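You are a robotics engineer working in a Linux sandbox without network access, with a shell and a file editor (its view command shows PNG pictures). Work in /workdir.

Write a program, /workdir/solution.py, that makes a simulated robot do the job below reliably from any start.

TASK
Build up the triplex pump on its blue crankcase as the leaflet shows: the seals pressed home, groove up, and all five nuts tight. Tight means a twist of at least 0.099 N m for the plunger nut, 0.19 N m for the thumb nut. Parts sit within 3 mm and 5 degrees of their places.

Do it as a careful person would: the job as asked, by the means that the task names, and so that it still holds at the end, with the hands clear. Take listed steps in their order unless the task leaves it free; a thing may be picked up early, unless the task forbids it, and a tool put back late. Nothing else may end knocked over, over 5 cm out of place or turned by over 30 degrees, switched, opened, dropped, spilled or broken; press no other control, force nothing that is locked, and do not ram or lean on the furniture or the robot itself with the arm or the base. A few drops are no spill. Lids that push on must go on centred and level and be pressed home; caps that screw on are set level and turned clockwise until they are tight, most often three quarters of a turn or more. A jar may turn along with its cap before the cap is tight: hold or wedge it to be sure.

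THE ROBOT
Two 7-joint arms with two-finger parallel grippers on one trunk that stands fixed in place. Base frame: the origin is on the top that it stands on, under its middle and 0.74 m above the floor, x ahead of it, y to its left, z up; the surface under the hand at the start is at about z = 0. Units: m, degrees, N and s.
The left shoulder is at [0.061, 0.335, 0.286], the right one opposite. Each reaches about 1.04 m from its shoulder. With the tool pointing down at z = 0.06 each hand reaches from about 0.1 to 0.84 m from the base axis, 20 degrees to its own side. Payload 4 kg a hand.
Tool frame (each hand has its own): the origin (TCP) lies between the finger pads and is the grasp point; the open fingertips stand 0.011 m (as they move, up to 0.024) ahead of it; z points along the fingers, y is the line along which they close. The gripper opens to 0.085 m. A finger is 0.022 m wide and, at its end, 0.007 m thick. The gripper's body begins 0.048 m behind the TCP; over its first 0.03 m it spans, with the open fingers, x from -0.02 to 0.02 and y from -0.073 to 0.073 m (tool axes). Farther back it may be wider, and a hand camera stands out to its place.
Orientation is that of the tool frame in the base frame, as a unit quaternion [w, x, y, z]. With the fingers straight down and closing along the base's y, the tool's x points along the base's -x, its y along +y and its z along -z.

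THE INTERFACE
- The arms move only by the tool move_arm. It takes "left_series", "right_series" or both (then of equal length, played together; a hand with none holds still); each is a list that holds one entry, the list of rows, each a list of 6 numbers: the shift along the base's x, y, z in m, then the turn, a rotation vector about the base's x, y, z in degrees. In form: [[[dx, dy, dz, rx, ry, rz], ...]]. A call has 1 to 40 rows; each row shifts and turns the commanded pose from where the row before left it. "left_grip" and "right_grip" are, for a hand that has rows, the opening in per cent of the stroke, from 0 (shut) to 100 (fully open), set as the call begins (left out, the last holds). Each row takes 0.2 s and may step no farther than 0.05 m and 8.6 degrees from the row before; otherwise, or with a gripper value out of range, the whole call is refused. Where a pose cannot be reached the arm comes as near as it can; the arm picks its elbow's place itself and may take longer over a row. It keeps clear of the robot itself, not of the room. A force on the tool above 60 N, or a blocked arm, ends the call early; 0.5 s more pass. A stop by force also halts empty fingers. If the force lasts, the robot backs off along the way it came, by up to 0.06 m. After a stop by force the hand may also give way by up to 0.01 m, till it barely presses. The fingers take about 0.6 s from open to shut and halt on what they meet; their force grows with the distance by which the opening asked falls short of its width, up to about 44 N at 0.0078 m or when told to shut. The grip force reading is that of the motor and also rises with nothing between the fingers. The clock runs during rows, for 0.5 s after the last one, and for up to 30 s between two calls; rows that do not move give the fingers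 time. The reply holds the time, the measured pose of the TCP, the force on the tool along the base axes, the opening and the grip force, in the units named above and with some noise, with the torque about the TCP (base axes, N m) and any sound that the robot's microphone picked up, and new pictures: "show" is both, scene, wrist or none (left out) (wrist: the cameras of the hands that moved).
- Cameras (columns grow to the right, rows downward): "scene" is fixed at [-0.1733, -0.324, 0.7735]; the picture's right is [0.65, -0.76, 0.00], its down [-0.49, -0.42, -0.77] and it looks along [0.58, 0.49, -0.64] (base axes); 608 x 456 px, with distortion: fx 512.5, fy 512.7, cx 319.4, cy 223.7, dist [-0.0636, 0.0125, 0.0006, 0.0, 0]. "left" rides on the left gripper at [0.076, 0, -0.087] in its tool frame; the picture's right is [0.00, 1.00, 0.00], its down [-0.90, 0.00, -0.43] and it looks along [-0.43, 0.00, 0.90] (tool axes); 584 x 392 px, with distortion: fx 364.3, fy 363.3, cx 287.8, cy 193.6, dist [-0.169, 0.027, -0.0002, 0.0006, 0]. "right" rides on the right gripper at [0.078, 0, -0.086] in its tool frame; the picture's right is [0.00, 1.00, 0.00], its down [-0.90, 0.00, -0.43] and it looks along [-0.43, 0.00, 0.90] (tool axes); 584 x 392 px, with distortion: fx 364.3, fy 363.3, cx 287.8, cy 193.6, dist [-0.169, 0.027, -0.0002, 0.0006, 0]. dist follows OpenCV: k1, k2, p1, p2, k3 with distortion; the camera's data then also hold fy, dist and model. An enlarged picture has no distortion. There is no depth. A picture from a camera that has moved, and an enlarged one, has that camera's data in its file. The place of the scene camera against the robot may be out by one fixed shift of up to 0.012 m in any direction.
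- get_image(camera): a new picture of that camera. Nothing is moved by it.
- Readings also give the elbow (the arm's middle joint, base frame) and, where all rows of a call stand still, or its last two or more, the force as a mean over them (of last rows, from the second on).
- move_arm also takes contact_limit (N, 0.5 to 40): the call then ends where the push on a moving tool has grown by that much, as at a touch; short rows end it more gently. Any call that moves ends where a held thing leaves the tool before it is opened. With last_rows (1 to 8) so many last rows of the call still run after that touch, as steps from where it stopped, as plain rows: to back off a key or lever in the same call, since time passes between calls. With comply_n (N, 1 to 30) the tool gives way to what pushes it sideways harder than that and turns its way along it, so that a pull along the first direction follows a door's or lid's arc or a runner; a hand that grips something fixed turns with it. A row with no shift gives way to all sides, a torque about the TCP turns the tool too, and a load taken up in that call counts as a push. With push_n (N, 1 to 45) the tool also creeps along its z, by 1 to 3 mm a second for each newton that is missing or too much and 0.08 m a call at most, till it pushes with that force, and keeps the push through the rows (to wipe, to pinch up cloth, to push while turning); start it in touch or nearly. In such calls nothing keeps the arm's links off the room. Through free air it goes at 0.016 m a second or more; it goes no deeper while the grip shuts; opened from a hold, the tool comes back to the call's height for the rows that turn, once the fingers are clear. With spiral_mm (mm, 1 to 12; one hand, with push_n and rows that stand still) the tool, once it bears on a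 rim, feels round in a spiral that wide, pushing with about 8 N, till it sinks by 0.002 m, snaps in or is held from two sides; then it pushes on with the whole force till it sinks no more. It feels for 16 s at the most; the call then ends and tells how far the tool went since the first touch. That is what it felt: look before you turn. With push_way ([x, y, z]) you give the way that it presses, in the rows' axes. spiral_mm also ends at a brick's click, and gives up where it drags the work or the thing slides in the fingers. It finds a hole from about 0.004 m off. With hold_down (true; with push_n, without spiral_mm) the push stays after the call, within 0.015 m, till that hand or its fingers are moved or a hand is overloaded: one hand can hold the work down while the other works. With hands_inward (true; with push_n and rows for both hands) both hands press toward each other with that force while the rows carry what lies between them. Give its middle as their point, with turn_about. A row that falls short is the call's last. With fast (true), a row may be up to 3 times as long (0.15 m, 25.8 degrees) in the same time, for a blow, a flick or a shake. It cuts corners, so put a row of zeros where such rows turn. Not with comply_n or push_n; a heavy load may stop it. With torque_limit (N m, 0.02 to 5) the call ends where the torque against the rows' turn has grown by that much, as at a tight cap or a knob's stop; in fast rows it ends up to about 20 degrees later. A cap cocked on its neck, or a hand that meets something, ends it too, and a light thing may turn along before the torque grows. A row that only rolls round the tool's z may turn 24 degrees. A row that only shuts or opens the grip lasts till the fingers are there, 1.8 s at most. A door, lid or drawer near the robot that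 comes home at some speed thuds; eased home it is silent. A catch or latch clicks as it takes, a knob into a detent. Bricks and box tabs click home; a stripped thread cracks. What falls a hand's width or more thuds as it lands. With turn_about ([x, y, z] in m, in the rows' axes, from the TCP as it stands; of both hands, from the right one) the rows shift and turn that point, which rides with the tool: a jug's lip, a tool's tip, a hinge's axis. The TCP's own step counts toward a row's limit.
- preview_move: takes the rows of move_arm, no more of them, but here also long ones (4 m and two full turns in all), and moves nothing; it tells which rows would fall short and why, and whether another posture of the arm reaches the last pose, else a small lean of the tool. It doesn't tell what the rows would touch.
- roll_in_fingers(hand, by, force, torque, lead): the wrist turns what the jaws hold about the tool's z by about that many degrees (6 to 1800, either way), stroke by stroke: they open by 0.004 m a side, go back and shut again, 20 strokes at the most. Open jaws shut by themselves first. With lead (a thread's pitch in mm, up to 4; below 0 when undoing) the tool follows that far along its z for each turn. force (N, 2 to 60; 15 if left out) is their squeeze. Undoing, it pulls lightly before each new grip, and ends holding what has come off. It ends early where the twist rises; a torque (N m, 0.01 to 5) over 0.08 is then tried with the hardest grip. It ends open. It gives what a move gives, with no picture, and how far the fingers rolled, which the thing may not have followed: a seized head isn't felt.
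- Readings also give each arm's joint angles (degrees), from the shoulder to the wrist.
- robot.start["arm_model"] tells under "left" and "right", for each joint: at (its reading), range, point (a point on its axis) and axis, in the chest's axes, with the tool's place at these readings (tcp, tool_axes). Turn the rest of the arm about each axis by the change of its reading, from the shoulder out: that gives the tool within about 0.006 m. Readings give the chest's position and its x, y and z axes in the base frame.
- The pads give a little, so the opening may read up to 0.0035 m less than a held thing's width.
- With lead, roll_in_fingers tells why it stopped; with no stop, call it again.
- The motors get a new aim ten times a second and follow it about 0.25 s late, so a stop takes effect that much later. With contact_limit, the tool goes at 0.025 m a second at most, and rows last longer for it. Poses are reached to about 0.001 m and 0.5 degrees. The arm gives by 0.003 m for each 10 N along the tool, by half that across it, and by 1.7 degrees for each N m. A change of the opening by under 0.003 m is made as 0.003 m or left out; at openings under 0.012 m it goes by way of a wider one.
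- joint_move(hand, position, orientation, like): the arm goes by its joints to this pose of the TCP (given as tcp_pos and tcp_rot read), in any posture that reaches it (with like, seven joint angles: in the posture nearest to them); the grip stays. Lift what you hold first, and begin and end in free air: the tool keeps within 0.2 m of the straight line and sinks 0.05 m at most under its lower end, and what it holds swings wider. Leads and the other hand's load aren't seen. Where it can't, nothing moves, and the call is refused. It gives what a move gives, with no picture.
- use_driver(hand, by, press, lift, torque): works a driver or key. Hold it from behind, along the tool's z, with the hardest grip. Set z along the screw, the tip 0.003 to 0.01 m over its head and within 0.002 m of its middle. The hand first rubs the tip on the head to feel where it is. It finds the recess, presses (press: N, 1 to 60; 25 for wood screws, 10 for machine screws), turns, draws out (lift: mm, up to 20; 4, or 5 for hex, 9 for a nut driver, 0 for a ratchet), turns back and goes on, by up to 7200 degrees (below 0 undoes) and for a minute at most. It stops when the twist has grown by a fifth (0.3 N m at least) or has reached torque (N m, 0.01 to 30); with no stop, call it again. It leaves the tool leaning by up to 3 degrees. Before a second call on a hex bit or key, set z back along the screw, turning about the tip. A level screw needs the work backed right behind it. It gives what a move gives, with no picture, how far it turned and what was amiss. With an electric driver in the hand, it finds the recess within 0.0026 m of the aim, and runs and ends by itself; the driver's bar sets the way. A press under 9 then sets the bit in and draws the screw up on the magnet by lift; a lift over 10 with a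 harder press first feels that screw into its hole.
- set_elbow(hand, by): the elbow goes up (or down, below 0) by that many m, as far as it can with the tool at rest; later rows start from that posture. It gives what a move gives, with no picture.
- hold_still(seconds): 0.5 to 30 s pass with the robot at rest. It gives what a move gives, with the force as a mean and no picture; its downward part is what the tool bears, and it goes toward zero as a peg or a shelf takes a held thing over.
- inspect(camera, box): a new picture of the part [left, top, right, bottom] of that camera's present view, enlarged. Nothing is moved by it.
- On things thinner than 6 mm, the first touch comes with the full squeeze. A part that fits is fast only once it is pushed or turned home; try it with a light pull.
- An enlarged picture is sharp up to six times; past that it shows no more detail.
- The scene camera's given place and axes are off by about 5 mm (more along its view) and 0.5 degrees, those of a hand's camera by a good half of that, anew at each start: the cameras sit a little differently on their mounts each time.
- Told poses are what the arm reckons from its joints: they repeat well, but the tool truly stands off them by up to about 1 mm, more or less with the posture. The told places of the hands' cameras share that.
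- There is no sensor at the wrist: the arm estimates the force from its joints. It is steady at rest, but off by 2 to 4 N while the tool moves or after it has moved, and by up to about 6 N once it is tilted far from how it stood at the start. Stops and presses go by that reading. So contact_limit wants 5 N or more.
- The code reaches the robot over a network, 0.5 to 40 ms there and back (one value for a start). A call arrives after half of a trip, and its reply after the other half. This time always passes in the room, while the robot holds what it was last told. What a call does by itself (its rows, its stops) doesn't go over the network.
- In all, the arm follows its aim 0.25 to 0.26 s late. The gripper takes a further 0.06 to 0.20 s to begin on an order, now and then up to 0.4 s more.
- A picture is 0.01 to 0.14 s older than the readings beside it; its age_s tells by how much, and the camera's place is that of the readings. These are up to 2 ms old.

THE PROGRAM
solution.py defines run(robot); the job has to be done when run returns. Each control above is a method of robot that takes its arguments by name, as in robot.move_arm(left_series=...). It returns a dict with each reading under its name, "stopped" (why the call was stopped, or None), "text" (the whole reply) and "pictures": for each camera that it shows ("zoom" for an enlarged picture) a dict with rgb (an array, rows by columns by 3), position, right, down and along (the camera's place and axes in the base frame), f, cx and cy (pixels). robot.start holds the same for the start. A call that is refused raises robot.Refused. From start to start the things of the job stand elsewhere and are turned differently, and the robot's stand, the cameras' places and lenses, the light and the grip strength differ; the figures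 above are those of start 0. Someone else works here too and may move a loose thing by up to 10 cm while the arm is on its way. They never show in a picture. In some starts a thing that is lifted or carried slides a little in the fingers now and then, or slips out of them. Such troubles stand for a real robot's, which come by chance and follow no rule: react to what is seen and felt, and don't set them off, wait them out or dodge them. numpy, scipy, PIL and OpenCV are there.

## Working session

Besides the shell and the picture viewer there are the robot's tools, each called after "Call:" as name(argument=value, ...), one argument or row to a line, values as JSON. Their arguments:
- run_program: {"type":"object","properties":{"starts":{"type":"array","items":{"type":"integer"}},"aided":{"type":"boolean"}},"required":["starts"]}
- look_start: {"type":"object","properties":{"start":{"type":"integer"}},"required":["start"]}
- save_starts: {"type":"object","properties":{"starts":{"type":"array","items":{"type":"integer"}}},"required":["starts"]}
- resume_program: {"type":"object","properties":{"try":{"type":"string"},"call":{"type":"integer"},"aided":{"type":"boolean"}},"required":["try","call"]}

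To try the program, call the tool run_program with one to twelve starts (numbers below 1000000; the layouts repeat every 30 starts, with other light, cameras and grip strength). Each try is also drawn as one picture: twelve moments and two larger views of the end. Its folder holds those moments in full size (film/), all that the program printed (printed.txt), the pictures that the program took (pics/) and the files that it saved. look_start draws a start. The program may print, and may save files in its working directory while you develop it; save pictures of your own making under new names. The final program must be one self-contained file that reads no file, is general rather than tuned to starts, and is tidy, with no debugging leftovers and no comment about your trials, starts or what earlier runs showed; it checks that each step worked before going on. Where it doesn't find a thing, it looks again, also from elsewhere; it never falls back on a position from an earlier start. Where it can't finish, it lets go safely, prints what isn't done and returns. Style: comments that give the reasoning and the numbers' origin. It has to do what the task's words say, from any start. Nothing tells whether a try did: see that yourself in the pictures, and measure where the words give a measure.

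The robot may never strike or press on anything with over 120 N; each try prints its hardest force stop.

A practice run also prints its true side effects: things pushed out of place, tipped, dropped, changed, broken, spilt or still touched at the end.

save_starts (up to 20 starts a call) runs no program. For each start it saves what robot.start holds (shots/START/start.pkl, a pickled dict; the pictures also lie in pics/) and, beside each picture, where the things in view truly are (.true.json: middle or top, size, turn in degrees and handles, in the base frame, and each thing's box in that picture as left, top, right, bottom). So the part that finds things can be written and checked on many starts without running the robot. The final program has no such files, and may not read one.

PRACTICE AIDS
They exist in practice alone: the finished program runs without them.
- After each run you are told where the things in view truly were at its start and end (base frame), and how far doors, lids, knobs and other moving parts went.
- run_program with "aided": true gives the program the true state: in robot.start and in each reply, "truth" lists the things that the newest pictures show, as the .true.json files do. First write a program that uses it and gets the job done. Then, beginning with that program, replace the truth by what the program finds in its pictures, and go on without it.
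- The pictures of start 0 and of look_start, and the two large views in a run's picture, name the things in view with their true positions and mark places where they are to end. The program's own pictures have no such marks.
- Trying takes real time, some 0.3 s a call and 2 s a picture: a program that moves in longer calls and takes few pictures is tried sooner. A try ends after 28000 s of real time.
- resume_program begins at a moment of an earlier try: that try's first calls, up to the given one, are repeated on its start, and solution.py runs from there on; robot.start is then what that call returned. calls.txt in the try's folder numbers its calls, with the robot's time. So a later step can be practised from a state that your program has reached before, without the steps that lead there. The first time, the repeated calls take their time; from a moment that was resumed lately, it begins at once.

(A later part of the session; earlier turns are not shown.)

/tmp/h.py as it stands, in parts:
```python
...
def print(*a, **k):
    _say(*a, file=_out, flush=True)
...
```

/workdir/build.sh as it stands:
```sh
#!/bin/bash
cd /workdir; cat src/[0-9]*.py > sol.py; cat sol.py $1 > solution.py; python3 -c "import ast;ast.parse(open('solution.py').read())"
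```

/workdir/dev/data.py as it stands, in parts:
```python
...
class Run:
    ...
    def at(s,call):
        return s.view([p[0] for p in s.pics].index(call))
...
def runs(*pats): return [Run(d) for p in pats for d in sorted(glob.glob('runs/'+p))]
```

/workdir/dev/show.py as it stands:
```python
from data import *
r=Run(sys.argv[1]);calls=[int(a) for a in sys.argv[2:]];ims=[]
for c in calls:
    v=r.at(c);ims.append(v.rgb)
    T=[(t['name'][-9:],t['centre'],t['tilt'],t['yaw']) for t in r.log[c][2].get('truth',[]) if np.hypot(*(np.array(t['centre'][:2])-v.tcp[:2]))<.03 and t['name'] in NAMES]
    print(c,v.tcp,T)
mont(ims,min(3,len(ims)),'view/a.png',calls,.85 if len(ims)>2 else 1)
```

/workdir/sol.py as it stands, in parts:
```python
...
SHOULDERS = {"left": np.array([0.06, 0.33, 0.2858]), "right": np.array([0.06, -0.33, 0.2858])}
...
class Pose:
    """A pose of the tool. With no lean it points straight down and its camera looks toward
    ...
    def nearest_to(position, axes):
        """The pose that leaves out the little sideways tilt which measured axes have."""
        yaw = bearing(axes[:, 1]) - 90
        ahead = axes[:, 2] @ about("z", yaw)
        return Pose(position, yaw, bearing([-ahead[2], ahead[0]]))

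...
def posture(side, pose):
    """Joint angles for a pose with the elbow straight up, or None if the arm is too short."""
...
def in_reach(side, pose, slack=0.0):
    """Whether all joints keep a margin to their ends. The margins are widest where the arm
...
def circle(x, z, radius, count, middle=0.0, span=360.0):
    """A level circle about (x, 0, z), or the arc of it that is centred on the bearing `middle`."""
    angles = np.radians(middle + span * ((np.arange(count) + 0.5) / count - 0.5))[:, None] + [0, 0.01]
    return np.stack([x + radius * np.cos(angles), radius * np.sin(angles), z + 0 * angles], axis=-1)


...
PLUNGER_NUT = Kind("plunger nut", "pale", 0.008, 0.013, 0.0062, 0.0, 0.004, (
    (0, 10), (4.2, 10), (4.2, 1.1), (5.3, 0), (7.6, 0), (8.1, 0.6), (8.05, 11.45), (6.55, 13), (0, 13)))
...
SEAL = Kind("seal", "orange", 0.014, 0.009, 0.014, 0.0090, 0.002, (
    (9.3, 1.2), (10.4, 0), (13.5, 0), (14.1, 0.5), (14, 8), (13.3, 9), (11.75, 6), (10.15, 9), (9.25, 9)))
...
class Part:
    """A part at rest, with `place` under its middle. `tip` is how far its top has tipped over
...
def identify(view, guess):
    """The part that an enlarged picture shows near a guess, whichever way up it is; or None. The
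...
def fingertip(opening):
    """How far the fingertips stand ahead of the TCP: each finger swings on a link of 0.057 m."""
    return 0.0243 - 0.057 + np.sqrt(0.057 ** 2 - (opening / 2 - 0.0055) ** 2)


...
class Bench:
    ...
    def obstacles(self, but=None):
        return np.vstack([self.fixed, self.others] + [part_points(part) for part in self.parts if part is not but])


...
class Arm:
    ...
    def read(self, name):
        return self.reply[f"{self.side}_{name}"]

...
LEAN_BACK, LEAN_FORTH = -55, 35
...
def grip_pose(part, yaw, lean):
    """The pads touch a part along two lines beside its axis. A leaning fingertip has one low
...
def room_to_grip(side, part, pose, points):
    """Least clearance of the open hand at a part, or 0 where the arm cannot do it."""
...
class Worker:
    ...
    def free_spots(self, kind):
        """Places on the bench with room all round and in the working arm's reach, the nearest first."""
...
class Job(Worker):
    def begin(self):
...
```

```bash
cd /workdir && grep -v '^   #' runs/013_start2/debug.txt | cut -c1-220 | head -60; echo; grep -n -B14 'did not close' runs/013_start4/debug.txt | cut -c1-230 | head -50; cat dev/t18.py dev/t19.py dev/mont.py
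```

```text
case 0.6828538179397583 [0.3099 0.2696 0.    ] 90.03019535154645 [ 3.7026  1.1057  4.1803  5.5537  0.3903 -0.3966] 0.7795121951219512
refit [0.3099 0.2693 0.    ] 90.04973461831506 90.03019535154645 180.03019535154647
===== seal
identify seal 0/-0:283/285 90/120:31/283 180/0:241/260 90/-64:35/257
Traceback (most recent call last):
  File "solution.py", line 1639, in _run
    part = _tip_over(job, kind, p, 90)
  File "solution.py", line 1615, in _tip_over
    job.set_aside()
    ~~~~~~~~~~~~~^^
  File "solution.py", line 1346, in set_aside
    raise Trouble(f"there is no room to set the {self.hold.kind.name} down")
<run_path>.Trouble: there is no room to set the seal down

===== plunger nut
identify plunger nut 0/0:87/97 90/73:64/99 180/-0:68/139 90/-108:70/137
Traceback (most recent call last):
  File "solution.py", line 1639, in _run
    part = _tip_over(job, kind, p, 90)
  File "solution.py", line 1615, in _tip_over
    job.set_aside()
    ~~~~~~~~~~~~~^^
  File "solution.py", line 1346, in set_aside
    raise Trouble(f"there is no room to set the {self.hold.kind.name} down")
<run_path>.Trouble: there is no room to set the plunger nut down

===== thumb nut
identify thumb nut 0/1:181/185 90/37:31/175 180/-0:64/218 90/-142:41/231
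Traceback (most recent call last):
  File "solution.py", line 1639, in _run
    part = _tip_over(job, kind, p, 90)
  File "solution.py", line 1615, in _tip_over
    job.set_aside()
    ~~~~~~~~~~~~~^^
  File "solution.py", line 1346, in set_aside
    raise Trouble(f"there is no room to set the {self.hold.kind.name} down")
<run_path>.Trouble: there is no room to set the thumb nut down

===== brass ring
identify brass ring 0/1:269/286 90/34:-22/284
Traceback (most recent call last):
  File "solution.py", line 1639, in _run
    part = _tip_over(job, kind, p, 90)
  File "solution.py", line 1615, in _tip_over
    job.set_aside()
    ~~~~~~~~~~~~~^^
  File "solution.py", line 1346, in set_aside
    raise Trouble(f"there is no room to set the {self.hold.kind.name} down")
<run_path>.Trouble: there is no room to set the brass ring down

===== plunger
identify plunger 0/0:159/187 90/132:-17/189
Traceback (most recent call last):
  File "solution.py", line 1639, in _run
    part = _tip_over(job, kind, p, 90)
  File "solution.py", line 1615, in _tip_over
    job.set_aside()
    ~~~~~~~~~~~~~^^
  File "solution.py", line 1346, in set_aside
    raise Trouble(f"there is no room to set the {self.hold.kind.name} down")

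87-   #101 move_ r3 t225.8 p[ 0.5705 -0.4231  0.0747] F[ 0.4  0.1 -0.9] Tz-0.21 w0.044 q[  1  44  19  90 -17  50  24] 
88-UPRIGHT AGAIN
89-===== plunger nut
90-   #102 move_ r14 t229.2 p[ 0.3632 -0.3836  0.0891] F[ 1.4 -1.2  0.1] Tz-0.36 w0.0319 q[-10  42  28 108 -33  72  -3] 
91-identify plunger nut 0/0:70/97 90/122:43/139 180/0:46/139 90/-49:35/100
92-   #105 move_ r15 t233.7 p[ 0.3548 -0.3697  0.0278] F[1.3 0.  1.4] Tz-0.38 w0.0319 q[-10  49  24 111 -38  63   1] 
93-   #106 move_ r1 t234.8 p[ 0.3549 -0.3693  0.028 ] F[1.2 0.3 1. ] Tz-0.36 w0.0 q[-10  49  24 111 -38  63   1] 
94-Traceback (most recent call last):
95-  File "solution.py", line 1639, in _run
96-    part = _tip_over(job, kind, p, 90)
97-  File "solution.py", line 1612, in _tip_over
98-    job.grip(part, q); arm.rise(arm.p[2] + 0.04, step=0.015)
99-    ~~~~~~~~^^^^^^^^^
100-  File "solution.py", line 1295, in grip
101:    raise Trouble(f"the fingers did not close on the {part.kind.name}")
102:<run_path>.Trouble: the fingers did not close on the plunger nut
from t16 import *
def shrink(v,scale,at):
    f=min(1,scale/v.scale(at))
    rgb=cv2.resize(v.rgb,None,fx=f,fy=f,interpolation=cv2.INTER_AREA);fx=rgb.shape[1]/v.rgb.shape[1];fy=rgb.shape[0]/v.rgb.shape[0]
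    w=View(dict(rgb=rgb,f=v.focal[0]*fx,fy=v.focal[1]*fy,cx=(v.centre[0]+.5)*fx-.5,cy=(v.centre[1]+.5)*fy-.5,position=v.eye,right=v.axes[:,0],down=v.axes[:,1],along=v.axes[:,2]))
    w.tcp,w.R,w.w,w.call=v.tcp,v.R,v.w,v.call
    return w
def draw(v,o,c,rad=.022,N=300):
    s=v.scale(c)*rad;m=v.project(c);k=N/(2*s)
    im=cv2.warpAffine(v.rgb,np.array([[k,0,N/2-k*m[0]],[0,k,N/2-k*m[1]]]),(N,N),flags=cv2.INTER_CUBIC)
    for p in (v.project(o[:,0])-m)*k+N/2: cv2.circle(im,(int(p[0]*8),int(p[1]*8)),5,(255,0,255),-1,cv2.LINE_AA,3)
    return im
if __name__=='__main__':
    rng=np.random.default_rng(0);res={}
    for r,v,kind,t,held in hovers(['012_start*']):
        if held or t['centre'][2]>.03: continue
        c=np.array(t['centre'])*[1,1,0];v=shrink(v,4900,c);g=c+np.r_[rng.normal(0,.002,2),0]
        out=[]
        for gs in ([Part(kind,g,t['yaw'])],[Part(kind,g,0,180)],[Part(kind,g,y,90) for y in range(0,360,20)])[:1 if kind is MANIFOLD else 3]:
            p,e,s=locate(v,gs,.006);out.append(f"{e:4.0f}/{s:.2f}")
            if p.tip==(180 if t['tilt']>90 else 0): err=((p.place-c)*1000).round(1)
        res.setdefault(kind.name,[]).append(f"{r.d[14:]:>2} t{t['tilt']} {' '.join(out)} {err}")
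    for k,L in res.items(): print(k,*L[::1 if len(L)<9 else 2],sep='\n  ')
# joint fit of section corners
from t18 import *
data={}
for r,v,kind,t,held in hovers(['012_start*']):
    if held or t['centre'][2]>.03: continue
    c=np.array(t['centre'])*[1,1,0];w=shrink(v,4900,c)
    p,e,s=locate(w,[Part(kind,c,t['yaw'] if kind is MANIFOLD else 0,180 if t['tilt']>90 and kind not in REVERSIBLE else 0)],.004)
    data.setdefault(kind,[]).append((w,p))
ims=[]
for kind,L in data.items():
    if kind is MANIFOLD: continue
    L=L[::1+len(L)//10];sec=np.array(kind.section,float)/1000;n=len(sec)
    O=[]
    for v,p in L:
        o=part_outline(kind,p.from_base(v.eye));rz=np.stack([np.hypot(o[:,0,0],o[:,0,1]),o[:,0,2]],1)
        d=np.linalg.norm(rz[:,None]-sec[None],axis=-1);idx=np.where((d.min(1)<1e-6)&(abs(o[:,1,2]-o[:,0,2])<1e-9),d.argmin(1),n);O.append((o,idx))
    def model(x):
        D=np.vstack([x[:2*n].reshape(n,2),[0,0]])
        for (v,p),(o,idx),s in zip(L,O,x[2*n:].reshape(-1,3)):
            q=o+unit(o*[1,1,0])*D[idx,0][:,None,None]+up(1)*D[idx,1][:,None,None]
            yield v,p.moved(s-up(p.place[2])).to_base(q)
    sp=np.array([[.0004,.00002 if z in(0,kind.height) else .0004] for r_,z in sec.round(6)]).ravel()
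    x,sh=fit_edges(model,np.zeros(2*n+3*len(L)),np.r_[sp,[.001,.001,.0001]*len(L)],(3,2,2,1.5,1.5))
    M=list(model(x));found=np.concatenate([(lambda e:e[2]&(np.linalg.norm(e[0]-v.project(o[:,0]),axis=1)<.8))(nearest_edges(v,o,2)) for v,o in M]);I=np.concatenate([i for o,i in O])
    print(kind.name,round(sh,2),*[f"({a*1000:.2f},{b*1000:.2f}):{found[I==k].mean() if (I==k).any() else 0:.1f}" for k,(a,b) in enumerate(sec+x[:2*n].reshape(n,2))],'flank',found[I==n].mean().round(1))
    for k in (0,2): ims.append(draw(*M[k],L[k][1].centre,.02))
mont(ims,5,'view/a.png')
import pickle,numpy as np,sys
from PIL import Image,ImageDraw
def mont(ims,cols,out,labels=None,scale=1):
    ims=[Image.fromarray(i) if isinstance(i,np.ndarray) else i for i in ims]
    if scale!=1: ims=[i.resize((int(i.width*scale),int(i.height*scale)),Image.LANCZOS) for i in ims]
    w=max(i.width for i in ims);h=max(i.height for i in ims)
    rows=(len(ims)+cols-1)//cols
    M=Image.new('RGB',(w*cols,h*rows))
    for k,i in enumerate(ims):
        M.paste(i,((k%cols)*w,(k//cols)*h))
        if labels: ImageDraw.Draw(M).text(((k%cols)*w+3,(k//cols)*h+3),str(labels[k]),fill=(255,255,0))
    M.save(out)
if __name__=='__main__':
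    for a in (0,6,12):
        ims=[pickle.load(open(f'shots/{s}/start.pkl','rb'))['pictures']['scene']['rgb'] for s in range(a,a+6)]
        mont(ims,3,f'view/sc{a}.png',list(range(a,a+6)))
```

```bash
cd /workdir && ls runs/013_start2 shots | tr '\n' ' '; ls runs/013_start2/film | tr '\n' ' '
```

```text
runs/013_start2: calls.txt debug.txt film film.png log.pkl pics printed.txt solution.py  shots: 0 1 10 11 12 13 14 15 16 17 18 19 2 20 21 22 23 24 25 26 27 28 29 3 4 5 6 7 8 9 00_0s.png 01_17s.png 02_35s.png 03_52s.png 04_68s.png 05_80s.png 06_98s.png 07_109s.png 08_124s.png 09_142s.png 10_161s.png 11_172s.png 
```

```bash
cd /workdir && cat > dev/replay.py <<'EOF'
"""Feeds a logged run's replies to the current code; stops (raises End) at a given call."""
from data import *
import sol
class End(Exception): pass
class Fake:
    class Refused(Exception): pass
    def __init__(s,r,upto):
        s.r=r;s.k=0;s.upto=upto;s.files={(i,c):f for i,c,p,f in r.pics}
        s.start=dict(r.log[0][2]);s.start['pictures']={c:dict(p,rgb=np.array(Image.open(f'{r.d}/pics/000_{c}.png').convert('RGB'))) for c,p in s.start['pictures'].items()} if glob.glob(r.d+'/pics/000_*') else pickle.load(open(f"shots/{r.d.split('start')[1]}/start.pkl",'rb'))['pictures']
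    def __getattr__(s,name):
        def call(**k):
            s.k+=1
            if s.k>s.upto or s.k>=len(s.r.log): raise End()
            n,a,o=s.r.log[s.k]
            if n!=name: print('DIVERGES at',s.k,n,name); raise End()
            o=dict(o);o['pictures']={c:dict(p,rgb=np.array(Image.open(s.files[s.k,c]).convert('RGB'))) for c,p in o['pictures'].items()}
            return o
        return call
def begun(name):
    r=Run(name);f=Fake(r,10**9);job=Job(f);job.begin();return job,r,f
def plan_view(job,extra=(),out='view/a.png'):
    import matplotlib;matplotlib.use('Agg');import matplotlib.pyplot as plt
    P=job.bench.obstacles();plt.figure(figsize=(9,6));plt.scatter(-P[:,1],P[:,0],c=P[:,2],s=3,vmax=.3)
    for e,c in zip(extra,'rmk'):
        e=np.array(e)
        if len(e):plt.plot(-e[:,1],e[:,0],c+'.',ms=4)
    plt.axis('equal');plt.xlim(-.9,.7);plt.ylim(-.2,.9);plt.savefig(out,dpi=90,bbox_inches='tight')
EOF
cat > dev/t23.py <<'EOF'
from replay import *
job,r,f=begun('013_start2')
S=job.free_spots(SEAL)
print(len(S),job.arm.side)
plan_view(job,[S[:60],S[60:]])
EOF
./build.sh; python3 dev/t23.py; grep -n 'identify seal' -A6 runs/013_start2/debug.txt | cut -c1-200 | head
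```

```text
case 0.6828538179397583 [0.3099 0.2696 0.    ] 90.03019535154598 [ 3.7026  1.1057  4.1803  5.5537  0.3903 -0.3966] 0.7795121951219512
refit [0.3099 0.2693 0.    ] 90.04973461831469 90.03019535154598 180.03019535154598
176 left
22:identify seal 0/-0:283/285 90/120:31/283 180/0:241/260 90/-64:35/257
23-   #33 move_ l15 t72.3 p[0.3898 0.4445 0.0272] F[ 0.7 -2.6  1.6] Tz-0.06 w0.0441 q[-24  49  35 124 -71  63  -5] 
24-   #34 move_ l1 t73.4 p[0.3898 0.4445 0.0273] F[ 0.8 -2.7  1.6] Tz-0.05 w0.0274 q[-24  49  35 124 -71  63  -5] 
25-   #35 move_ l3 t74.5 p[0.3899 0.4447 0.0678] F[ 1.4 -1.6  0.5] Tz-0.09 w0.0274 q[-22  42  37 124 -66  65 -11] 
26-Traceback (most recent call last):
27-  File "solution.py", line 1639, in _run
28-    part = _tip_over(job, kind, p, 90)Traceback (most recent call last):
  File "/workdir/dev/t23.py", line 5, in <module>
    plan_view(job,[S[:60],S[60:]])
    ~~~~~~~~~^^^^^^^^^^^^^^^^^^^^^
  File "/workdir/dev/replay.py", line 22, in plan_view
    import matplotlib;matplotlib.use('Agg');import matplotlib.pyplot as plt
    ^^^^^^^^^^^^^^^^^
ModuleNotFoundError: No module named 'matplotlib'
```

```bash
cd /workdir && python3 - <<'EOF'
s=open('dev/replay.py').read()
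s=s[:s.index('def plan_view')]+'''def plan_view(job,extra=(),out='view/a.png'):
    im=np.full((660,960,3),255,np.uint8);px=lambda p:(int((.9-p[1])*600),int((.9-p[0])*600))
    for p in job.bench.obstacles():
        if p[2]<.29: cv2.circle(im,px(p),1,(0,int(min(p[2],.25)*900),int(255-min(p[2],.25)*900)),-1)
    for e,c in zip(extra,((255,0,0),(255,170,170),(0,0,0))):
        for p in e: cv2.circle(im,px(p),3,c,-1)
    Image.fromarray(im).save(out)
'''
open('dev/replay.py','w').write(s)
EOF
cat > dev/t23.py <<'EOF'
from replay import *
job,r,f=begun('013_start2')
S=job.free_spots(SEAL)
print(len(S),job.arm.side)
plan_view(job,[S[:60],S[60:]])
P=job.bench.obstacles()
for pl in S[:60:6]:
    out=[]
    for y in range(0,360,30):
        part=Part(SEAL,pl,y,90)
        out.append(''.join('%d'%min(9,1000*room_to_grip('left',part,grip_pose(part,y,l),P)/2) for l in (LEAN_BACK,LEAN_FORTH)))
    print(pl,*out)
EOF
python3 dev/t23.py
```

```text
case 0.6828538179397583 [0.3099 0.2696 0.    ] 90.03019535154598 [ 3.7026  1.1057  4.1803  5.5537  0.3903 -0.3966] 0.7795121951219512
refit [0.3099 0.2693 0.    ] 90.04973461831469 90.03019535154598 180.03019535154598
176 left
[0.3597 0.5212 0.    ] 00 00 00 00 09 00 00 09 09 09 09 09
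[0.331  0.6396 0.    ] 09 00 00 00 09 03 09 09 09 00 00 01
[0.2453 0.6396 0.    ] 09 00 00 00 09 09 09 09 07 00 00 00
[ 0.2459 -0.0419  0.    ] 00 05 00 07 00 00 00 00 00 00 00 00
[ 0.1888 -0.042   0.    ] 00 00 00 00 00 00 02 00 00 00 00 00
[0.1025 0.6691 0.    ] 00 03 00 00 00 09 09 00 00 00 00 00
[ 0.1603 -0.1012  0.    ] 00 00 00 00 06 00 00 02 00 00 00 00
[0.0167 0.669  0.    ] 00 00 00 00 00 09 09 05 00 00 00 00
[ 0.2745 -0.0419  0.    ] 00 06 00 00 00 00 00 00 00 00 00 00
[ 0.046 -0.131  0.   ] 90 00 00 00 00 08 09 00 00 00 00 80
```

View /workdir/view/a.png

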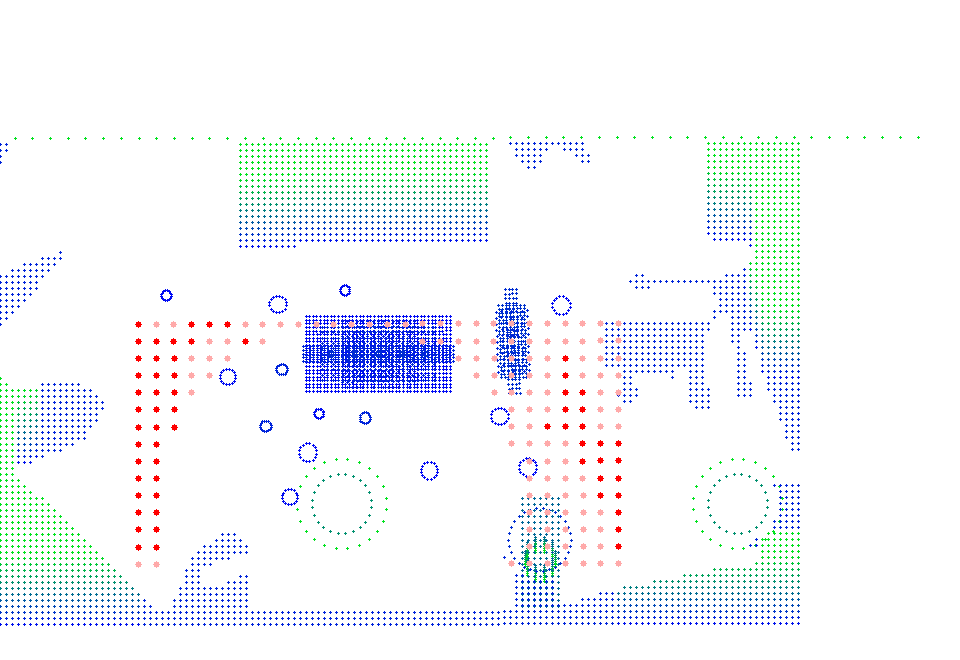

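```bash
cd /workdir && cat > dev/t24.py <<'EOF'
from data import *
for lean in (-55,-45,35):
    print(lean)
    for r in np.arange(.25,.91,.05):
        row=''
        for y in range(0,181,10):
            p=Part(SEAL,SHOULDERS['left']*[1,1,0]+[r,0,0],y,90);q=grip_pose(p,y,lean);J=posture('left',q)
            low = np.array([-160, -12, 0, 22, -110, 8, -155]);high = np.array([160, 110, 0, 142.5, 110, 110, 155])
            row+='x' if J is None else '.' if in_reach('left',q) else str(1+np.argmax((J<low)|(J>high)))
        print(f'{r:.2f}',row)
r=Run('013_start2');print([ (j['range']) for j in r.log[0][2]['arm_model']['left']['joints']] if 'joints' in r.log[0][2]['arm_model']['left'] else r.log[0][2]['arm_model']['left'])
EOF
python3 dev/t24.py; sed -n 60,100p runs/013_start4/debug.txt | cut -c1-200 | grep -v '^   #' ; python3 dev/show.py 013_start4 103 104
```

```text
-55
0.25 77777777777774444xx
0.30 7777777777777.444xx
0.35 7777777777777744442
0.40 6677777777777774444
0.45 44667.....777755444
0.50 xxxxx6.....77755544
0.55 xxxxxx4.....7775555
0.60 xxxxxxxx......75555
0.65 xxxxxxxxx.....75555
0.70 xxxxxxxxxx.....5555
0.75 xxxxxxxxxxx....5555
0.80 xxxxxxxxxxxx....555
0.85 xxxxxxxxxxxxx...555
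0.90 xxxxxxxxxxxxxx...55
-45
0.25 7777777777774444xxx
0.30 77777777777774444xx
0.35 7777777777777744444
0.40 7777777777777754444
0.45 777777.....77755444
0.50 xx46.........775555
0.55 xxxxx4........75555
0.60 xxxxxxx........5555
0.65 xxxxxxxx4......5555
0.70 xxxxxxxxxx......555
0.75 xxxxxxxxxxx......55
0.80 xxxxxxxxxxxx.....55
0.85 xxxxxxxxxxxxx.....6
0.90 xxxxxxxxxxxxxx4....
35
0.25 xxx4444............
0.30 x44444.............
0.35 44444..............
0.40 44445..............
0.45 4555...............
0.50 5555...............
0.55 5555...........4xxx
0.60 555..........xxxxxx
0.65 55.........xxxxxxxx
0.70 56.......4xxxxxxxxx
0.75 6.......xxxxxxxxxxx
0.80 7.....4xxxxxxxxxxxx
0.85 7....xxxxxxxxxxxxxx
0.90 77.xxxxxxxxxxxxxxxx
{'at': [22.56, 5.32, 43.96, 87.43, -3.75, 88.75, -158.76], 'range': [[-175.0, 175.0], [-126.0, 126.0], [-175.0, 175.0], [2.0, 145.0], [-175.0, 175.0], [-117.0, 117.0], [-175.0, 175.0]], 'point': [[0.06, 0.33, -0.1283], [0.0621, 0.335, 0.0], [0.0825, 0.3334, 0.2095], [0.1029, 0.3199, 0.4186], [0.2992, 0.3899, 0.4136], [0.3979, 0.4283, 0.4112], [0.398, 0.428, 0.2438]], 'axis': [[0.0, 0.0, -1.0], [0.3837, 0.9235, 0.0], [0.0857, -0.0356, 0.9957], [-0.3622, 0.9299, 0.0644], [0.9311, 0.3642, -0.022], [-0.3643, 0.9313, -0.001], [0.0002, -0.0009, -1.0]], 'slides': [False, False, False, False, False, False, False], 'tcp': [0.3981, 0.4279, 0.1017], 'tool_axes': [[-1.0, -0.0022, -0.0002], [-0.0022, 1.0, -0.0009], [0.0002, -0.0009, -1.0]]}
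FOUND True
TRUE seal [ 0.5715 -0.4227 -0.0001] [('plunger seal', [0.572, -0.423, 0.005], 0, 76.0)]
identify seal 0/-121:234/292 90/-84:24/230 180/1:243/243 90/-132:15/229
identify seal 0/-121:271/291 90/-25:-4/220 180/1:244/244 90/169:37/229
RESTORED
identify seal 0/-120:277/285 90/25:29/257 180/1:231/260 90/-148:24/282
identify seal 0/-1:268/288 90/144:78/229 180/1:229/246 90/-180:94/246
pick seal [ 0.5725 -0.4227  0.    ] 0 -1 pose 180.0 0.0
hold seal [ 0.6562  0.     20.4987] 0.1 slid [-0.0105 -0.4843 -0.4076] -0.0 share 0.67
set down [ 0.5715 -0.4227 -0.0001] 0 180 lean 0.09263690122972434 [-0.4468  0.0531  0.6476]
UPRIGHT AGAIN
===== plunger nut
identify plunger nut 0/0:70/97 90/122:43/139 180/0:46/139 90/-49:35/100
Traceback (most recent call last):
  File "solution.py", line 1639, in _run
    part = _tip_over(job, kind, p, 90)
  File "solution.py", line 1612, in _tip_over
    job.grip(part, q); arm.rise(arm.p[2] + 0.04, step=0.015)
    ~~~~~~~~^^^^^^^^^
  File "solution.py", line 1295, in grip
103 [ 0.3632 -0.3836  0.0891] [('unger nut', [0.35, -0.363, 0.007], 0, 173.0)]
104 [ 0.3632 -0.3836  0.0891] [('unger nut', [0.35, -0.363, 0.007], 0, 173.0)]
```

View /workdir/view/a.png

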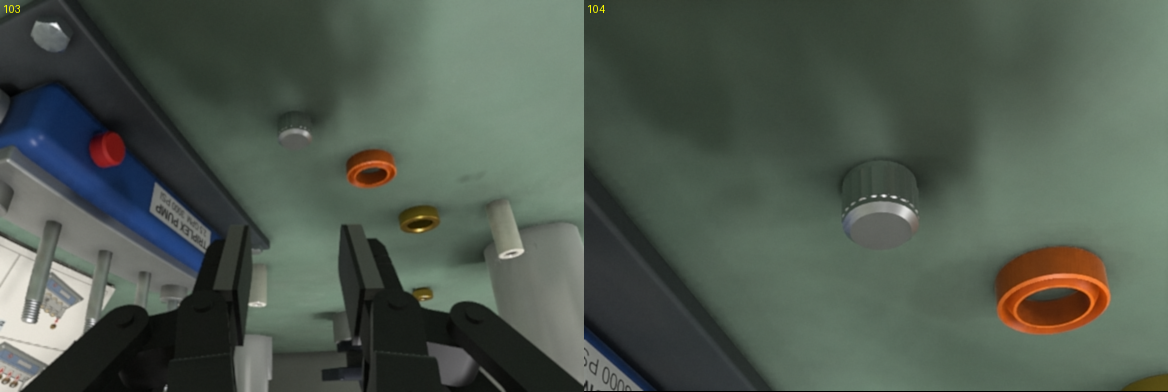

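```bash
cd /workdir && python3 - <<'EOF'
import sys;sys.path[:0]=['.','dev']
from data import *
r=Run('013_start4')
for i in range(102,114):
    n,a,o=r.log[i]
    T=[(t['centre'],t['tilt']) for t in o.get('truth',[]) if t['name']=='plunger nut']
    print(i,n,o.get('right_tcp_pos'),o.get('right_width'),o.get('right_finger_force'),o.get('heard'),T)
o=r.log[106][2];q=o['right_tcp_rot'];R=Rotation.from_quat([*q[1:],q[0]]).as_matrix();p=np.array(o['right_tcp_pos'])
print(Pose.nearest_to(p,R).lean,(np.array([[.35,-.363,.004],[.35,-.363,.0115]])-p)@R*1000, fingertip(.016))
v=r.at(104);pt=identify(v,Part(PLUNGER_NUT,[.35,-.363,0]));print(pt.place)
EOF
```

```text
102 move_arm [0.3632, -0.3836, 0.0891] 0.0319 0.0 None [([0.35, -0.464, 0.007], 0), ([0.294, -0.08, 0.007], 0), ([0.35, -0.363, 0.007], 0)]
103 get_image None None None None [([0.35, -0.464, 0.007], 0), ([0.294, -0.08, 0.007], 0), ([0.35, -0.363, 0.007], 0)]
104 inspect None None None None [([0.35, -0.464, 0.007], 0), ([0.294, -0.08, 0.007], 0), ([0.35, -0.363, 0.007], 0)]
105 move_arm [0.3548, -0.3697, 0.0278] 0.0319 0.1 None [([0.35, -0.464, 0.007], 0), ([0.294, -0.08, 0.007], 0), ([0.433, -0.416, 0.007], 0)]
106 move_arm [0.3549, -0.3693, 0.028] 0.0 27.4 None [([0.35, -0.464, 0.007], 0), ([0.294, -0.08, 0.007], 0), ([0.433, -0.416, 0.007], 0)]
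107 move_arm [0.3549, -0.3693, 0.028] 0.0505 0.0 None [([0.35, -0.464, 0.007], 0), ([0.294, -0.08, 0.007], 0), ([0.433, -0.416, 0.007], 0)]
108 move_arm [0.3552, -0.3696, 0.1599] 0.0505 0.0 None [([0.35, -0.464, 0.007], 0), ([0.294, -0.08, 0.007], 0), ([0.433, -0.416, 0.007], 0)]
109 move_arm [0.3695, -0.3154, 0.3097] 0.0853 0.1 None [([0.35, -0.464, 0.007], 0), ([0.294, -0.08, 0.007], 0), ([0.433, -0.416, 0.007], 0)]
110 get_image None None None None [([0.35, -0.464, 0.007], 0), ([0.294, -0.08, 0.007], 0), ([0.433, -0.416, 0.007], 0)]
111 move_arm [0.1517, -0.234, 0.1402] 0.0853 0.1 None [([0.35, -0.464, 0.007], 0), ([0.294, -0.08, 0.007], 0), ([0.433, -0.416, 0.007], 0)]
112 get_image None None None None [([0.35, -0.464, 0.007], 0), ([0.294, -0.08, 0.007], 0), ([0.433, -0.416, 0.007], 0)]
113 get_image None None None None [([0.35, -0.464, 0.007], 0), ([0.294, -0.08, 0.007], 0), ([0.433, -0.416, 0.007], 0)]
34.756172290017766 [[ 7.19    0.9581 24.2299]
 [ 2.9145  1.001  18.068 ]] 0.024245149047131306
identify plunger nut 0/0:70/97 90/122:43/139 180/0:46/139 90/-62:36/99
[ 0.3506 -0.362   0.    ]
```

```bash
cd /workdir && grep -n -B5 -A3 'REFUSED' runs/013_start8/debug.txt | cut -c1-260; grep -h -B1 'SHORT' runs/013_start*/debug.txt | cut -c1-200; for s in 0 4 8; do echo == $s; grep -E '^(=====|stray|FOUND|TRUE|RESTORED)' runs/013_start$s/debug.txt | cut -c1-130; done
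```

```text
226-   #232 move_ r1 t552.6 p[ 0.4375 -0.5823  0.0277] F[-0.8 -0.3  0.6] Tz-0.04 w0.0255 q[ -10   74   58   64  139 -100 -148] 
227-   #233 move_ r3 t553.9 p[ 0.4368 -0.5827  0.068 ] F[-0.9  0.7 -1.6] Tz-0.03 w0.0255 q[ -10   71   60   63  140 -103 -147] 
228-hold thumb nut [ 4.5842 -0.     22.0554] -145.0 slid [-0.3985  0.2219 -0.9607] 0.3 share 0.74
229-   #236 move_ r6 t557.0 p[ 0.4365 -0.5817  0.2667] F[-2.2  0.2 -3. ] Tz-0.01 w0.0255 q[ -28   49   12   49  175 -117 -172] 
230-   #237 move_ r5 t558.5 p[ 0.3751 -0.5417  0.2965] F[ 0.2 -0.6  0.8] Tz0.08 w0.0255 q[  -4   11   37   98  172  -73 -167] 
231:   REFUSED joint_move it found no way there; nothing moved
232-Traceback (most recent call last):
233-  File "solution.py", line 930, in swing
234-    self.take(self.robot.joint_move(hand=self.side, position=pose.p.tolist(), orientation=[w, x, y, z],
   #76 move_ r29 t192.0 p[ 0.4684 -0.3962  0.3099] F[-0.8 -1.4  0.6] Tz0.06 w0.0848 q[ -52   87 -150  101 -108 -117  175] 
SHORT [ 0.0006  0.0068 -0.0001]
--
   #240 move_ r17 t564.3 p[ 0.3863 -0.4942  0.2966] F[0.3 1.6 0.9] Tz0.16 w0.0853 q[  24   85  152  108  122 -118 -175] 
SHORT [-0.0033 -0.0058 -0.0134]
== 0
===== seal
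stray [ 0.2124 -0.1716  0.    ] 0.9090908765792847
FOUND True
TRUE seal [ 0.2126 -0.1708 -0.0001] [('plunger seal', [0.213, -0.172, 0.014], 90, 119.0)]
RESTORED
FOUND True
TRUE seal [ 0.2412 -0.1707 -0.0001] [('plunger seal', [0.241, -0.17, 0.005], 0, 49.0)]
RESTORED
===== plunger nut
stray [ 0.3942 -0.4292  0.    ] 0.6166384816169739
stray [ 0.3148 -0.4408  0.    ] 0.45429328083992004
stray [ 0.423 -0.429  0.   ] 0.3622549772262573
FOUND True
TRUE plunger nut [ 0.1839 -0.1116 -0.0001] [('plunger nut', [0.163, -0.118, 0.007], 180, 92.0)]
RESTORED
stray [ 0.3297 -0.4375  0.    ] 0.5503829717636108
stray [ 0.3793 -0.4301  0.    ] 0.5042604207992554
stray [ 0.2856 -0.4503  0.    ] 0.4639349579811096
===== thumb nut
FOUND False
TRUE thumb nut [ 0.0696 -0.112  -0.0001] [('thumb nut', [0.066, -0.111, 0.013], 90, -120.0)]
RESTORED
FOUND False
TRUE thumb nut [ 0.0696 -0.112  -0.0001] [('thumb nut', [0.067, -0.111, 0.007], 0, -14.0)]
RESTORED
===== brass ring
stray [ 0.1247 -0.1985  0.    ] 0.9090908765792847
stray [ 0.2859 -0.2506  0.    ] 0.6899560689926147
FOUND True
TRUE brass ring [ 0.127  -0.2007 -0.0001] [('brass ring', [0.125, -0.198, 0.015], 90, 120.0)]
RESTORED
===== plunger
stray [0.3942 0.383  0.    ] 0.7737296223640442
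== 4
===== seal
stray [ 0.5538 -0.4012  0.    ] 0.9090574383735657
FOUND True
TRUE seal [ 0.5504 -0.4018 -0.0001] [('plunger seal', [0.553, -0.403, 0.014], 90, 0.0)]
FOUND True
TRUE seal [ 0.5715 -0.4227 -0.0001] [('plunger seal', [0.572, -0.423, 0.005], 0, 76.0)]
RESTORED
===== plunger nut
stray [ 0.0746 -0.2788  0.    ] 0.8180734515190125
stray [ 0.0216 -0.3014  0.    ] 0.381336510181427
stray [ 0.0926 -0.3456  0.    ] 0.3757299482822418
===== thumb nut
FOUND False
TRUE thumb nut [ 0.4106 -0.5851 -0.0001] [('thumb nut', [0.41, -0.585, 0.013], 90, -10.0)]
RESTORED
FOUND False
TRUE thumb nut [ 0.4106 -0.5851 -0.0001] [('thumb nut', [0.411, -0.585, 0.007], 180, -67.0)]
RESTORED
===== brass ring
stray [ 0.5919 -0.5222  0.    ] 0.9090908765792847
stray [ 0.8049 -0.4952  0.    ] 0.7746478915214539
stray [ 0.8009 -0.7426  0.    ] 0.7326318621635437
FOUND True
TRUE brass ring [ 0.5944 -0.5258 -0.0001] [('brass ring', [0.591, -0.524, 0.015], 90, 150.0)]
RESTORED
===== plunger
stray [ 0.6344 -0.485   0.    ] 0.9090908765792847
stray [ 0.8359 -0.523   0.    ] 0.7167197465896606
stray [ 0.8637 -0.5511  0.    ] 0.6820362210273743
FOUND True
TRUE plunger [ 0.6346 -0.4852 -0.0001] [('ceramic plunger', [0.634, -0.485, 0.009], 90, 131.0)]
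RESTORED
== 8
===== seal
FOUND False
TRUE seal [ 0.4878 -0.3929 -0.0001] [('plunger seal', [0.488, -0.393, 0.014], 90, -162.0)]
RESTORED
FOUND False
TRUE seal [ 0.5087 -0.4139 -0.0001] [('plunger seal', [0.508, -0.416, 0.005], 0, -46.0)]
RESTORED
===== plunger nut
stray [0.0432 0.0384 0.    ] 0.7693833708763123
FOUND True
TRUE plunger nut [ 0.1919  0.1068 -0.0001] [('plunger nut', [0.193, 0.108, 0.008], 90, -111.0)]
RESTORED
stray [ 0.0177 -0.3846  0.    ] 0.3660145401954651
FOUND False
TRUE plunger nut [ 0.1723  0.0455 -0.0001] []
RESTORED
stray [ 0.8424 -0.6188  0.    ] 0.470723032951355
stray [ 0.8543 -0.6045  0.    ] 0.4686078429222107
===== thumb nut
stray [ 0.4462 -0.5534  0.    ] 0.9090908765792847
stray [ 0.6625 -0.5418  0.    ] 0.5873134136199951
FOUND True
TRUE thumb nut [ 0.4493 -0.5567 -0.0001] [('thumb nut', [0.445, -0.553, 0.013], 90, -30.0)]
FOUND False
TRUE thumb nut [ 0.4291 -0.5769 -0.0001] [('thumb nut', [0.428, -0.577, 0.007], 180, -82.0)]
RESTORED
stray [ 0.6615 -0.5406  0.    ] 0.5894277691841125
===== brass ring
stray [ 0.4412 -0.5487  0.    ] 0.9090908765792847
stray [ 0.6519 -0.5384  0.    ] 0.5263678431510925
FOUND True
TRUE brass ring [ 0.4493 -0.5567 -0.0001] [('brass ring', [0.44, -0.549, 0.015], 90, 140.0)]
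===== plunger
FOUND False
TRUE plunger [ 0.5695 -0.3535 -0.0001] [('ceramic plunger', [0.567, -0.351, 0.009], 90, -39.0)]
RESTORED
```

```bash
cd /workdir && python3 - <<'EOF'
import sys;sys.path[:0]=['.','dev']
from data import *
for r in runs('013_*'):
    side=r.side;prev=None;flip=False
    for i,(n,a,o) in enumerate(r.log):
        if side+'_joint angles' not in o: continue
        q=np.array(o[side+'_joint angles'])
        if (q[5]<0 or abs(q[2])>100)!=flip and prev is not None:
            flip=not flip
            if flip:
                print(r.d,i,n,prev[0].round(),q.round())
                if n=='move_arm':
                    o0=prev[1];qq=o0[side+'_tcp_rot'];R=Rotation.from_quat([*qq[1:],qq[0]]).as_matrix();p=np.array(o0[side+'_tcp_pos'])
                    rows=a[side+'_series'][0]
                    for k,row in enumerate(rows):
                        p=p+row[:3];R=Rotation.from_rotvec(row[3:],degrees=True).as_matrix()@R
                        P=Pose.nearest_to(p,R)
                        if k%3==0 or k==len(rows)-1: print('    ',p.round(2),round(P.yaw),round(P.lean),posture(side,P).round())
        prev=(q,o)
EOF
```

```text
runs/013_start0 147 move_arm [ 48.  42.  55. 132. -21.   5. 135.] [ 37.  49.  42. 132. -22.  -6. 132.]
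     [0.47 0.44 0.09] 60 35 [  7.  32.   0. 130.  85.  32.  33.]
     [0.47 0.44 0.08] 60 35 [  7.  33.   0. 130.  88.  32.  30.]
     [0.47 0.44 0.07] 60 35 [  7.  36.   0. 130.  92.  32.  25.]
     [0.47 0.44 0.05] 60 35 [  7.  38.   0. 131.  97.  32.  19.]
     [0.47 0.44 0.04] 60 35 [  7.  41.   0. 131. 101.  33.  15.]
     [0.47 0.44 0.03] 60 35 [  7.  42.   0. 131. 103.  33.  12.]
runs/013_start4 126 move_arm [-59.  65.   4.  69. -34.  95. 154.] [ -22.   48.   -2.   74. -162.  -85.   29.]
     [ 0.41 -0.61  0.12] -100 -55 [-60.  60.   0.  69. -32.  97. 150.]
     [ 0.41 -0.61  0.25] -100 -55 [-60.  50.   0.  64. -34. 110. 142.]
     [ 0.41 -0.61  0.25] -116 -53 [-64.  43.   0.  78. -39.  97. 137.]
     [ 0.41 -0.6   0.25] -140 -51 [-68.  31.   0.  98. -49.  78. 132.]
     [ 0.42 -0.6   0.25] -163 -49 [-68.  20.   0. 116. -61.  58. 126.]
     [ 0.42 -0.6   0.25] -187 -46 [-60.  10.   0. 129. -77.  36. 117.]
     [ 0.43 -0.59  0.25] -211 -44 [-40.   4.   0. 134. -97.   7. 104.]
     [ 0.43 -0.59  0.25] -234 -41 [-21.   6.   0. 128.  68.  23. -93.]
     [ 0.44 -0.59  0.25] -258 -39 [ -11.   14.    0.  116.   53.   46. -104.]
     [ 0.44 -0.58  0.25] 78 -36 [ -10.   23.    0.  101.   41.   64. -113.]
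     [ 0.44 -0.58  0.25] 54 -34 [ -13.   31.    0.   86.   32.   80. -123.]
     [ 0.45 -0.58  0.25] 31 -32 [ -17.   38.    0.   72.   23.   92. -136.]
     [ 0.45 -0.57  0.25] 15 -30 [ -21.   41.    0.   65.   17.   99. -145.]
     [ 0.45 -0.57  0.14] 15 -30 [ -21.   47.    0.   74.   17.   84. -150.]
runs/013_start4 149 move_arm [-82.  75. -52.  69.   7.  86. 122.] [ -34.   51.  -27.   73. -147.  -90.   17.]
     [ 0.41 -0.6   0.12] -100 -55 [-60.  59.   0.  71. -32.  96. 150.]
     [ 0.41 -0.6   0.25] -100 -55 [-60.  49.   0.  66. -34. 109. 142.]
     [ 0.41 -0.6   0.25] -116 -53 [-64.  42.   0.  79. -39.  96. 137.]
     [ 0.42 -0.6   0.25] -139 -51 [-68.  31.   0.  99. -49.  77. 132.]
     [ 0.42 -0.59  0.25] -163 -48 [-67.  20.   0. 117. -61.  58. 126.]
     [ 0.42 -0.59  0.25] -187 -46 [-59.   9.   0. 129. -78.  35. 116.]
     [ 0.43 -0.59  0.25] -211 -44 [-39.   3.   0. 134. -97.   6. 103.]
     [ 0.43 -0.59  0.25] -234 -41 [-20.   6.   0. 128.  68.  24. -93.]
     [ 0.44 -0.58  0.25] -258 -39 [ -11.   14.    0.  116.   53.   46. -104.]
     [ 0.44 -0.58  0.25] 78 -36 [ -10.   23.    0.  101.   41.   65. -113.]
     [ 0.44 -0.58  0.25] 54 -34 [ -13.   31.    0.   86.   31.   80. -123.]
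     [ 0.45 -0.58  0.25] 31 -31 [ -17.   38.    0.   72.   23.   92. -136.]
     [ 0.45 -0.57  0.25] 15 -30 [ -21.   41.    0.   65.   17.   99. -145.]
     [ 0.45 -0.57  0.14] 15 -30 [ -21.   47.    0.   74.   17.   84. -150.]
runs/013_start8 73 move_arm [-30.  51. -11.  67. -10.  87. 144.] [-32.  25. -44. 133. -92. -33.  65.]
     [ 0.53 -0.45  0.14] -60 -30 [-25.  51.   0.  67. -17.  88. 149.]
     [ 0.52 -0.44  0.14] -76 -30 [-28.  46.   0.  77. -22.  79. 140.]
     [ 0.51 -0.43  0.14] -100 -30 [-31.  39.   0.  92. -31.  65. 129.]
     [ 0.51 -0.43  0.14] -123 -30 [-32.  31.   0. 108. -42.  49. 119.]
     [ 0.5  -0.42  0.14] -147 -30 [-29.  25.   0. 121. -57.  32. 111.]
     [ 0.49 -0.41  0.14] -171 -30 [-20.  19.   0. 132. -81.  15. 107.]
     [ 0.48 -0.4   0.14] -194 -30 [  -6.   17.    0.  135.  124.    5. -131.]
     [ 0.47 -0.39  0.14] -210 -30 [   3.   18.    0.  134.   83.   16. -112.]
     [ 0.47 -0.39  0.14] -210 -30 [   3.   18.    0.  134.   83.   16. -112.]
runs/013_start8 134 move_arm [  66.   20.  -13.   86.   17.   90. -142.] [ 30. -30. 102. 139.  31.  60. -28.]
     [0.22 0.01 0.31] -240 -20 [  76.   19.    0.   86.   14.   89. -138.]
     [ 0.28 -0.05  0.31] -241 -17 [  63.   13.    0.   93.   14.   83. -127.]
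     [ 0.34 -0.16  0.31] -243 -12 [  43.    5.    0.  102.   12.   76. -109.]
     [ 0.35 -0.27  0.31] -245 -7 [ 20.  -1.   0. 108.   7.  73. -87.]
     [ 0.33 -0.36  0.31] -247 -2 [ -5.  -5.   0. 111.   2.  73. -63.]
     [ 0.28 -0.44  0.31] -249 3 [-29.  -6.   0. 112.  -2.  76. -40.]
     [ 0.21 -0.49  0.31] -250 7 [-50.  -7.   0. 113.  -3.  81. -20.]
     [ 0.14 -0.5   0.31] -252 12 [-67.  -6.   0. 113.  -1.  85.  -5.]
     [ 0.08 -0.49  0.31] -254 17 [-81.  -6.   0. 115.   2.  89.   6.]
     [ 0.04 -0.47  0.31] -255 20 [-88.  -7.   0. 116.   4.  90.  12.]
     [ 0.04 -0.47  0.18] -255 20 [-88.   5.   0. 133.   5.  62.  10.]
     [ 0.04 -0.47  0.14] -255 20 [-88.  11.   0. 138.   6.  51.   8.]
runs/013_start8 155 move_arm [  27.   46.  -25.  135. -112.   18.    8.] [  10.   48.  -50.  134. -101.   -1.   -5.]
     [0.18 0.04 0.04] -240 35 [ 46.  40.   0. 135. -99.  34.  -8.]
     [0.18 0.04 0.07] -240 35 [ 46.  35.   0. 135. -91.  34. -18.]
runs/013_start8 225 move_arm [   8.   23.   24.  127.   46.   24. -103.] [-36.  52.  23.  67. 152. -94. -14.]
     [ 0.42 -0.54  0.14] -255 -30 [ -10.   22.    0.  126.   59.   32. -116.]
     [ 0.42 -0.54  0.14] -239 -30 [ -16.   19.    0.  132.   73.   21. -111.]
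     [ 0.42 -0.55  0.14] -216 -30 [ -29.   18.    0.  135.  124.    4. -130.]
     [ 0.43 -0.56  0.14] -192 -30 [-43.  20.   0. 131. -79.  15. 106.]
     [ 0.43 -0.57  0.14] -169 -30 [-51.  25.   0. 121. -56.  32. 111.]
     [ 0.43 -0.59  0.14] -145 -30 [-54.  31.   0. 108. -42.  49. 120.]
     [ 0.44 -0.6   0.14] -122 -30 [-54.  38.   0.  94. -31.  64. 129.]
     [ 0.44 -0.61  0.14] -98 -30 [-50.  45.   0.  79. -22.  78. 141.]
     [ 0.44 -0.62  0.14] -75 -30 [-46.  51.   0.  66. -14.  90. 155.]
     [ 0.44 -0.62  0.14] -75 -30 [-46.  51.   0.  66. -14.  90. 155.]
```

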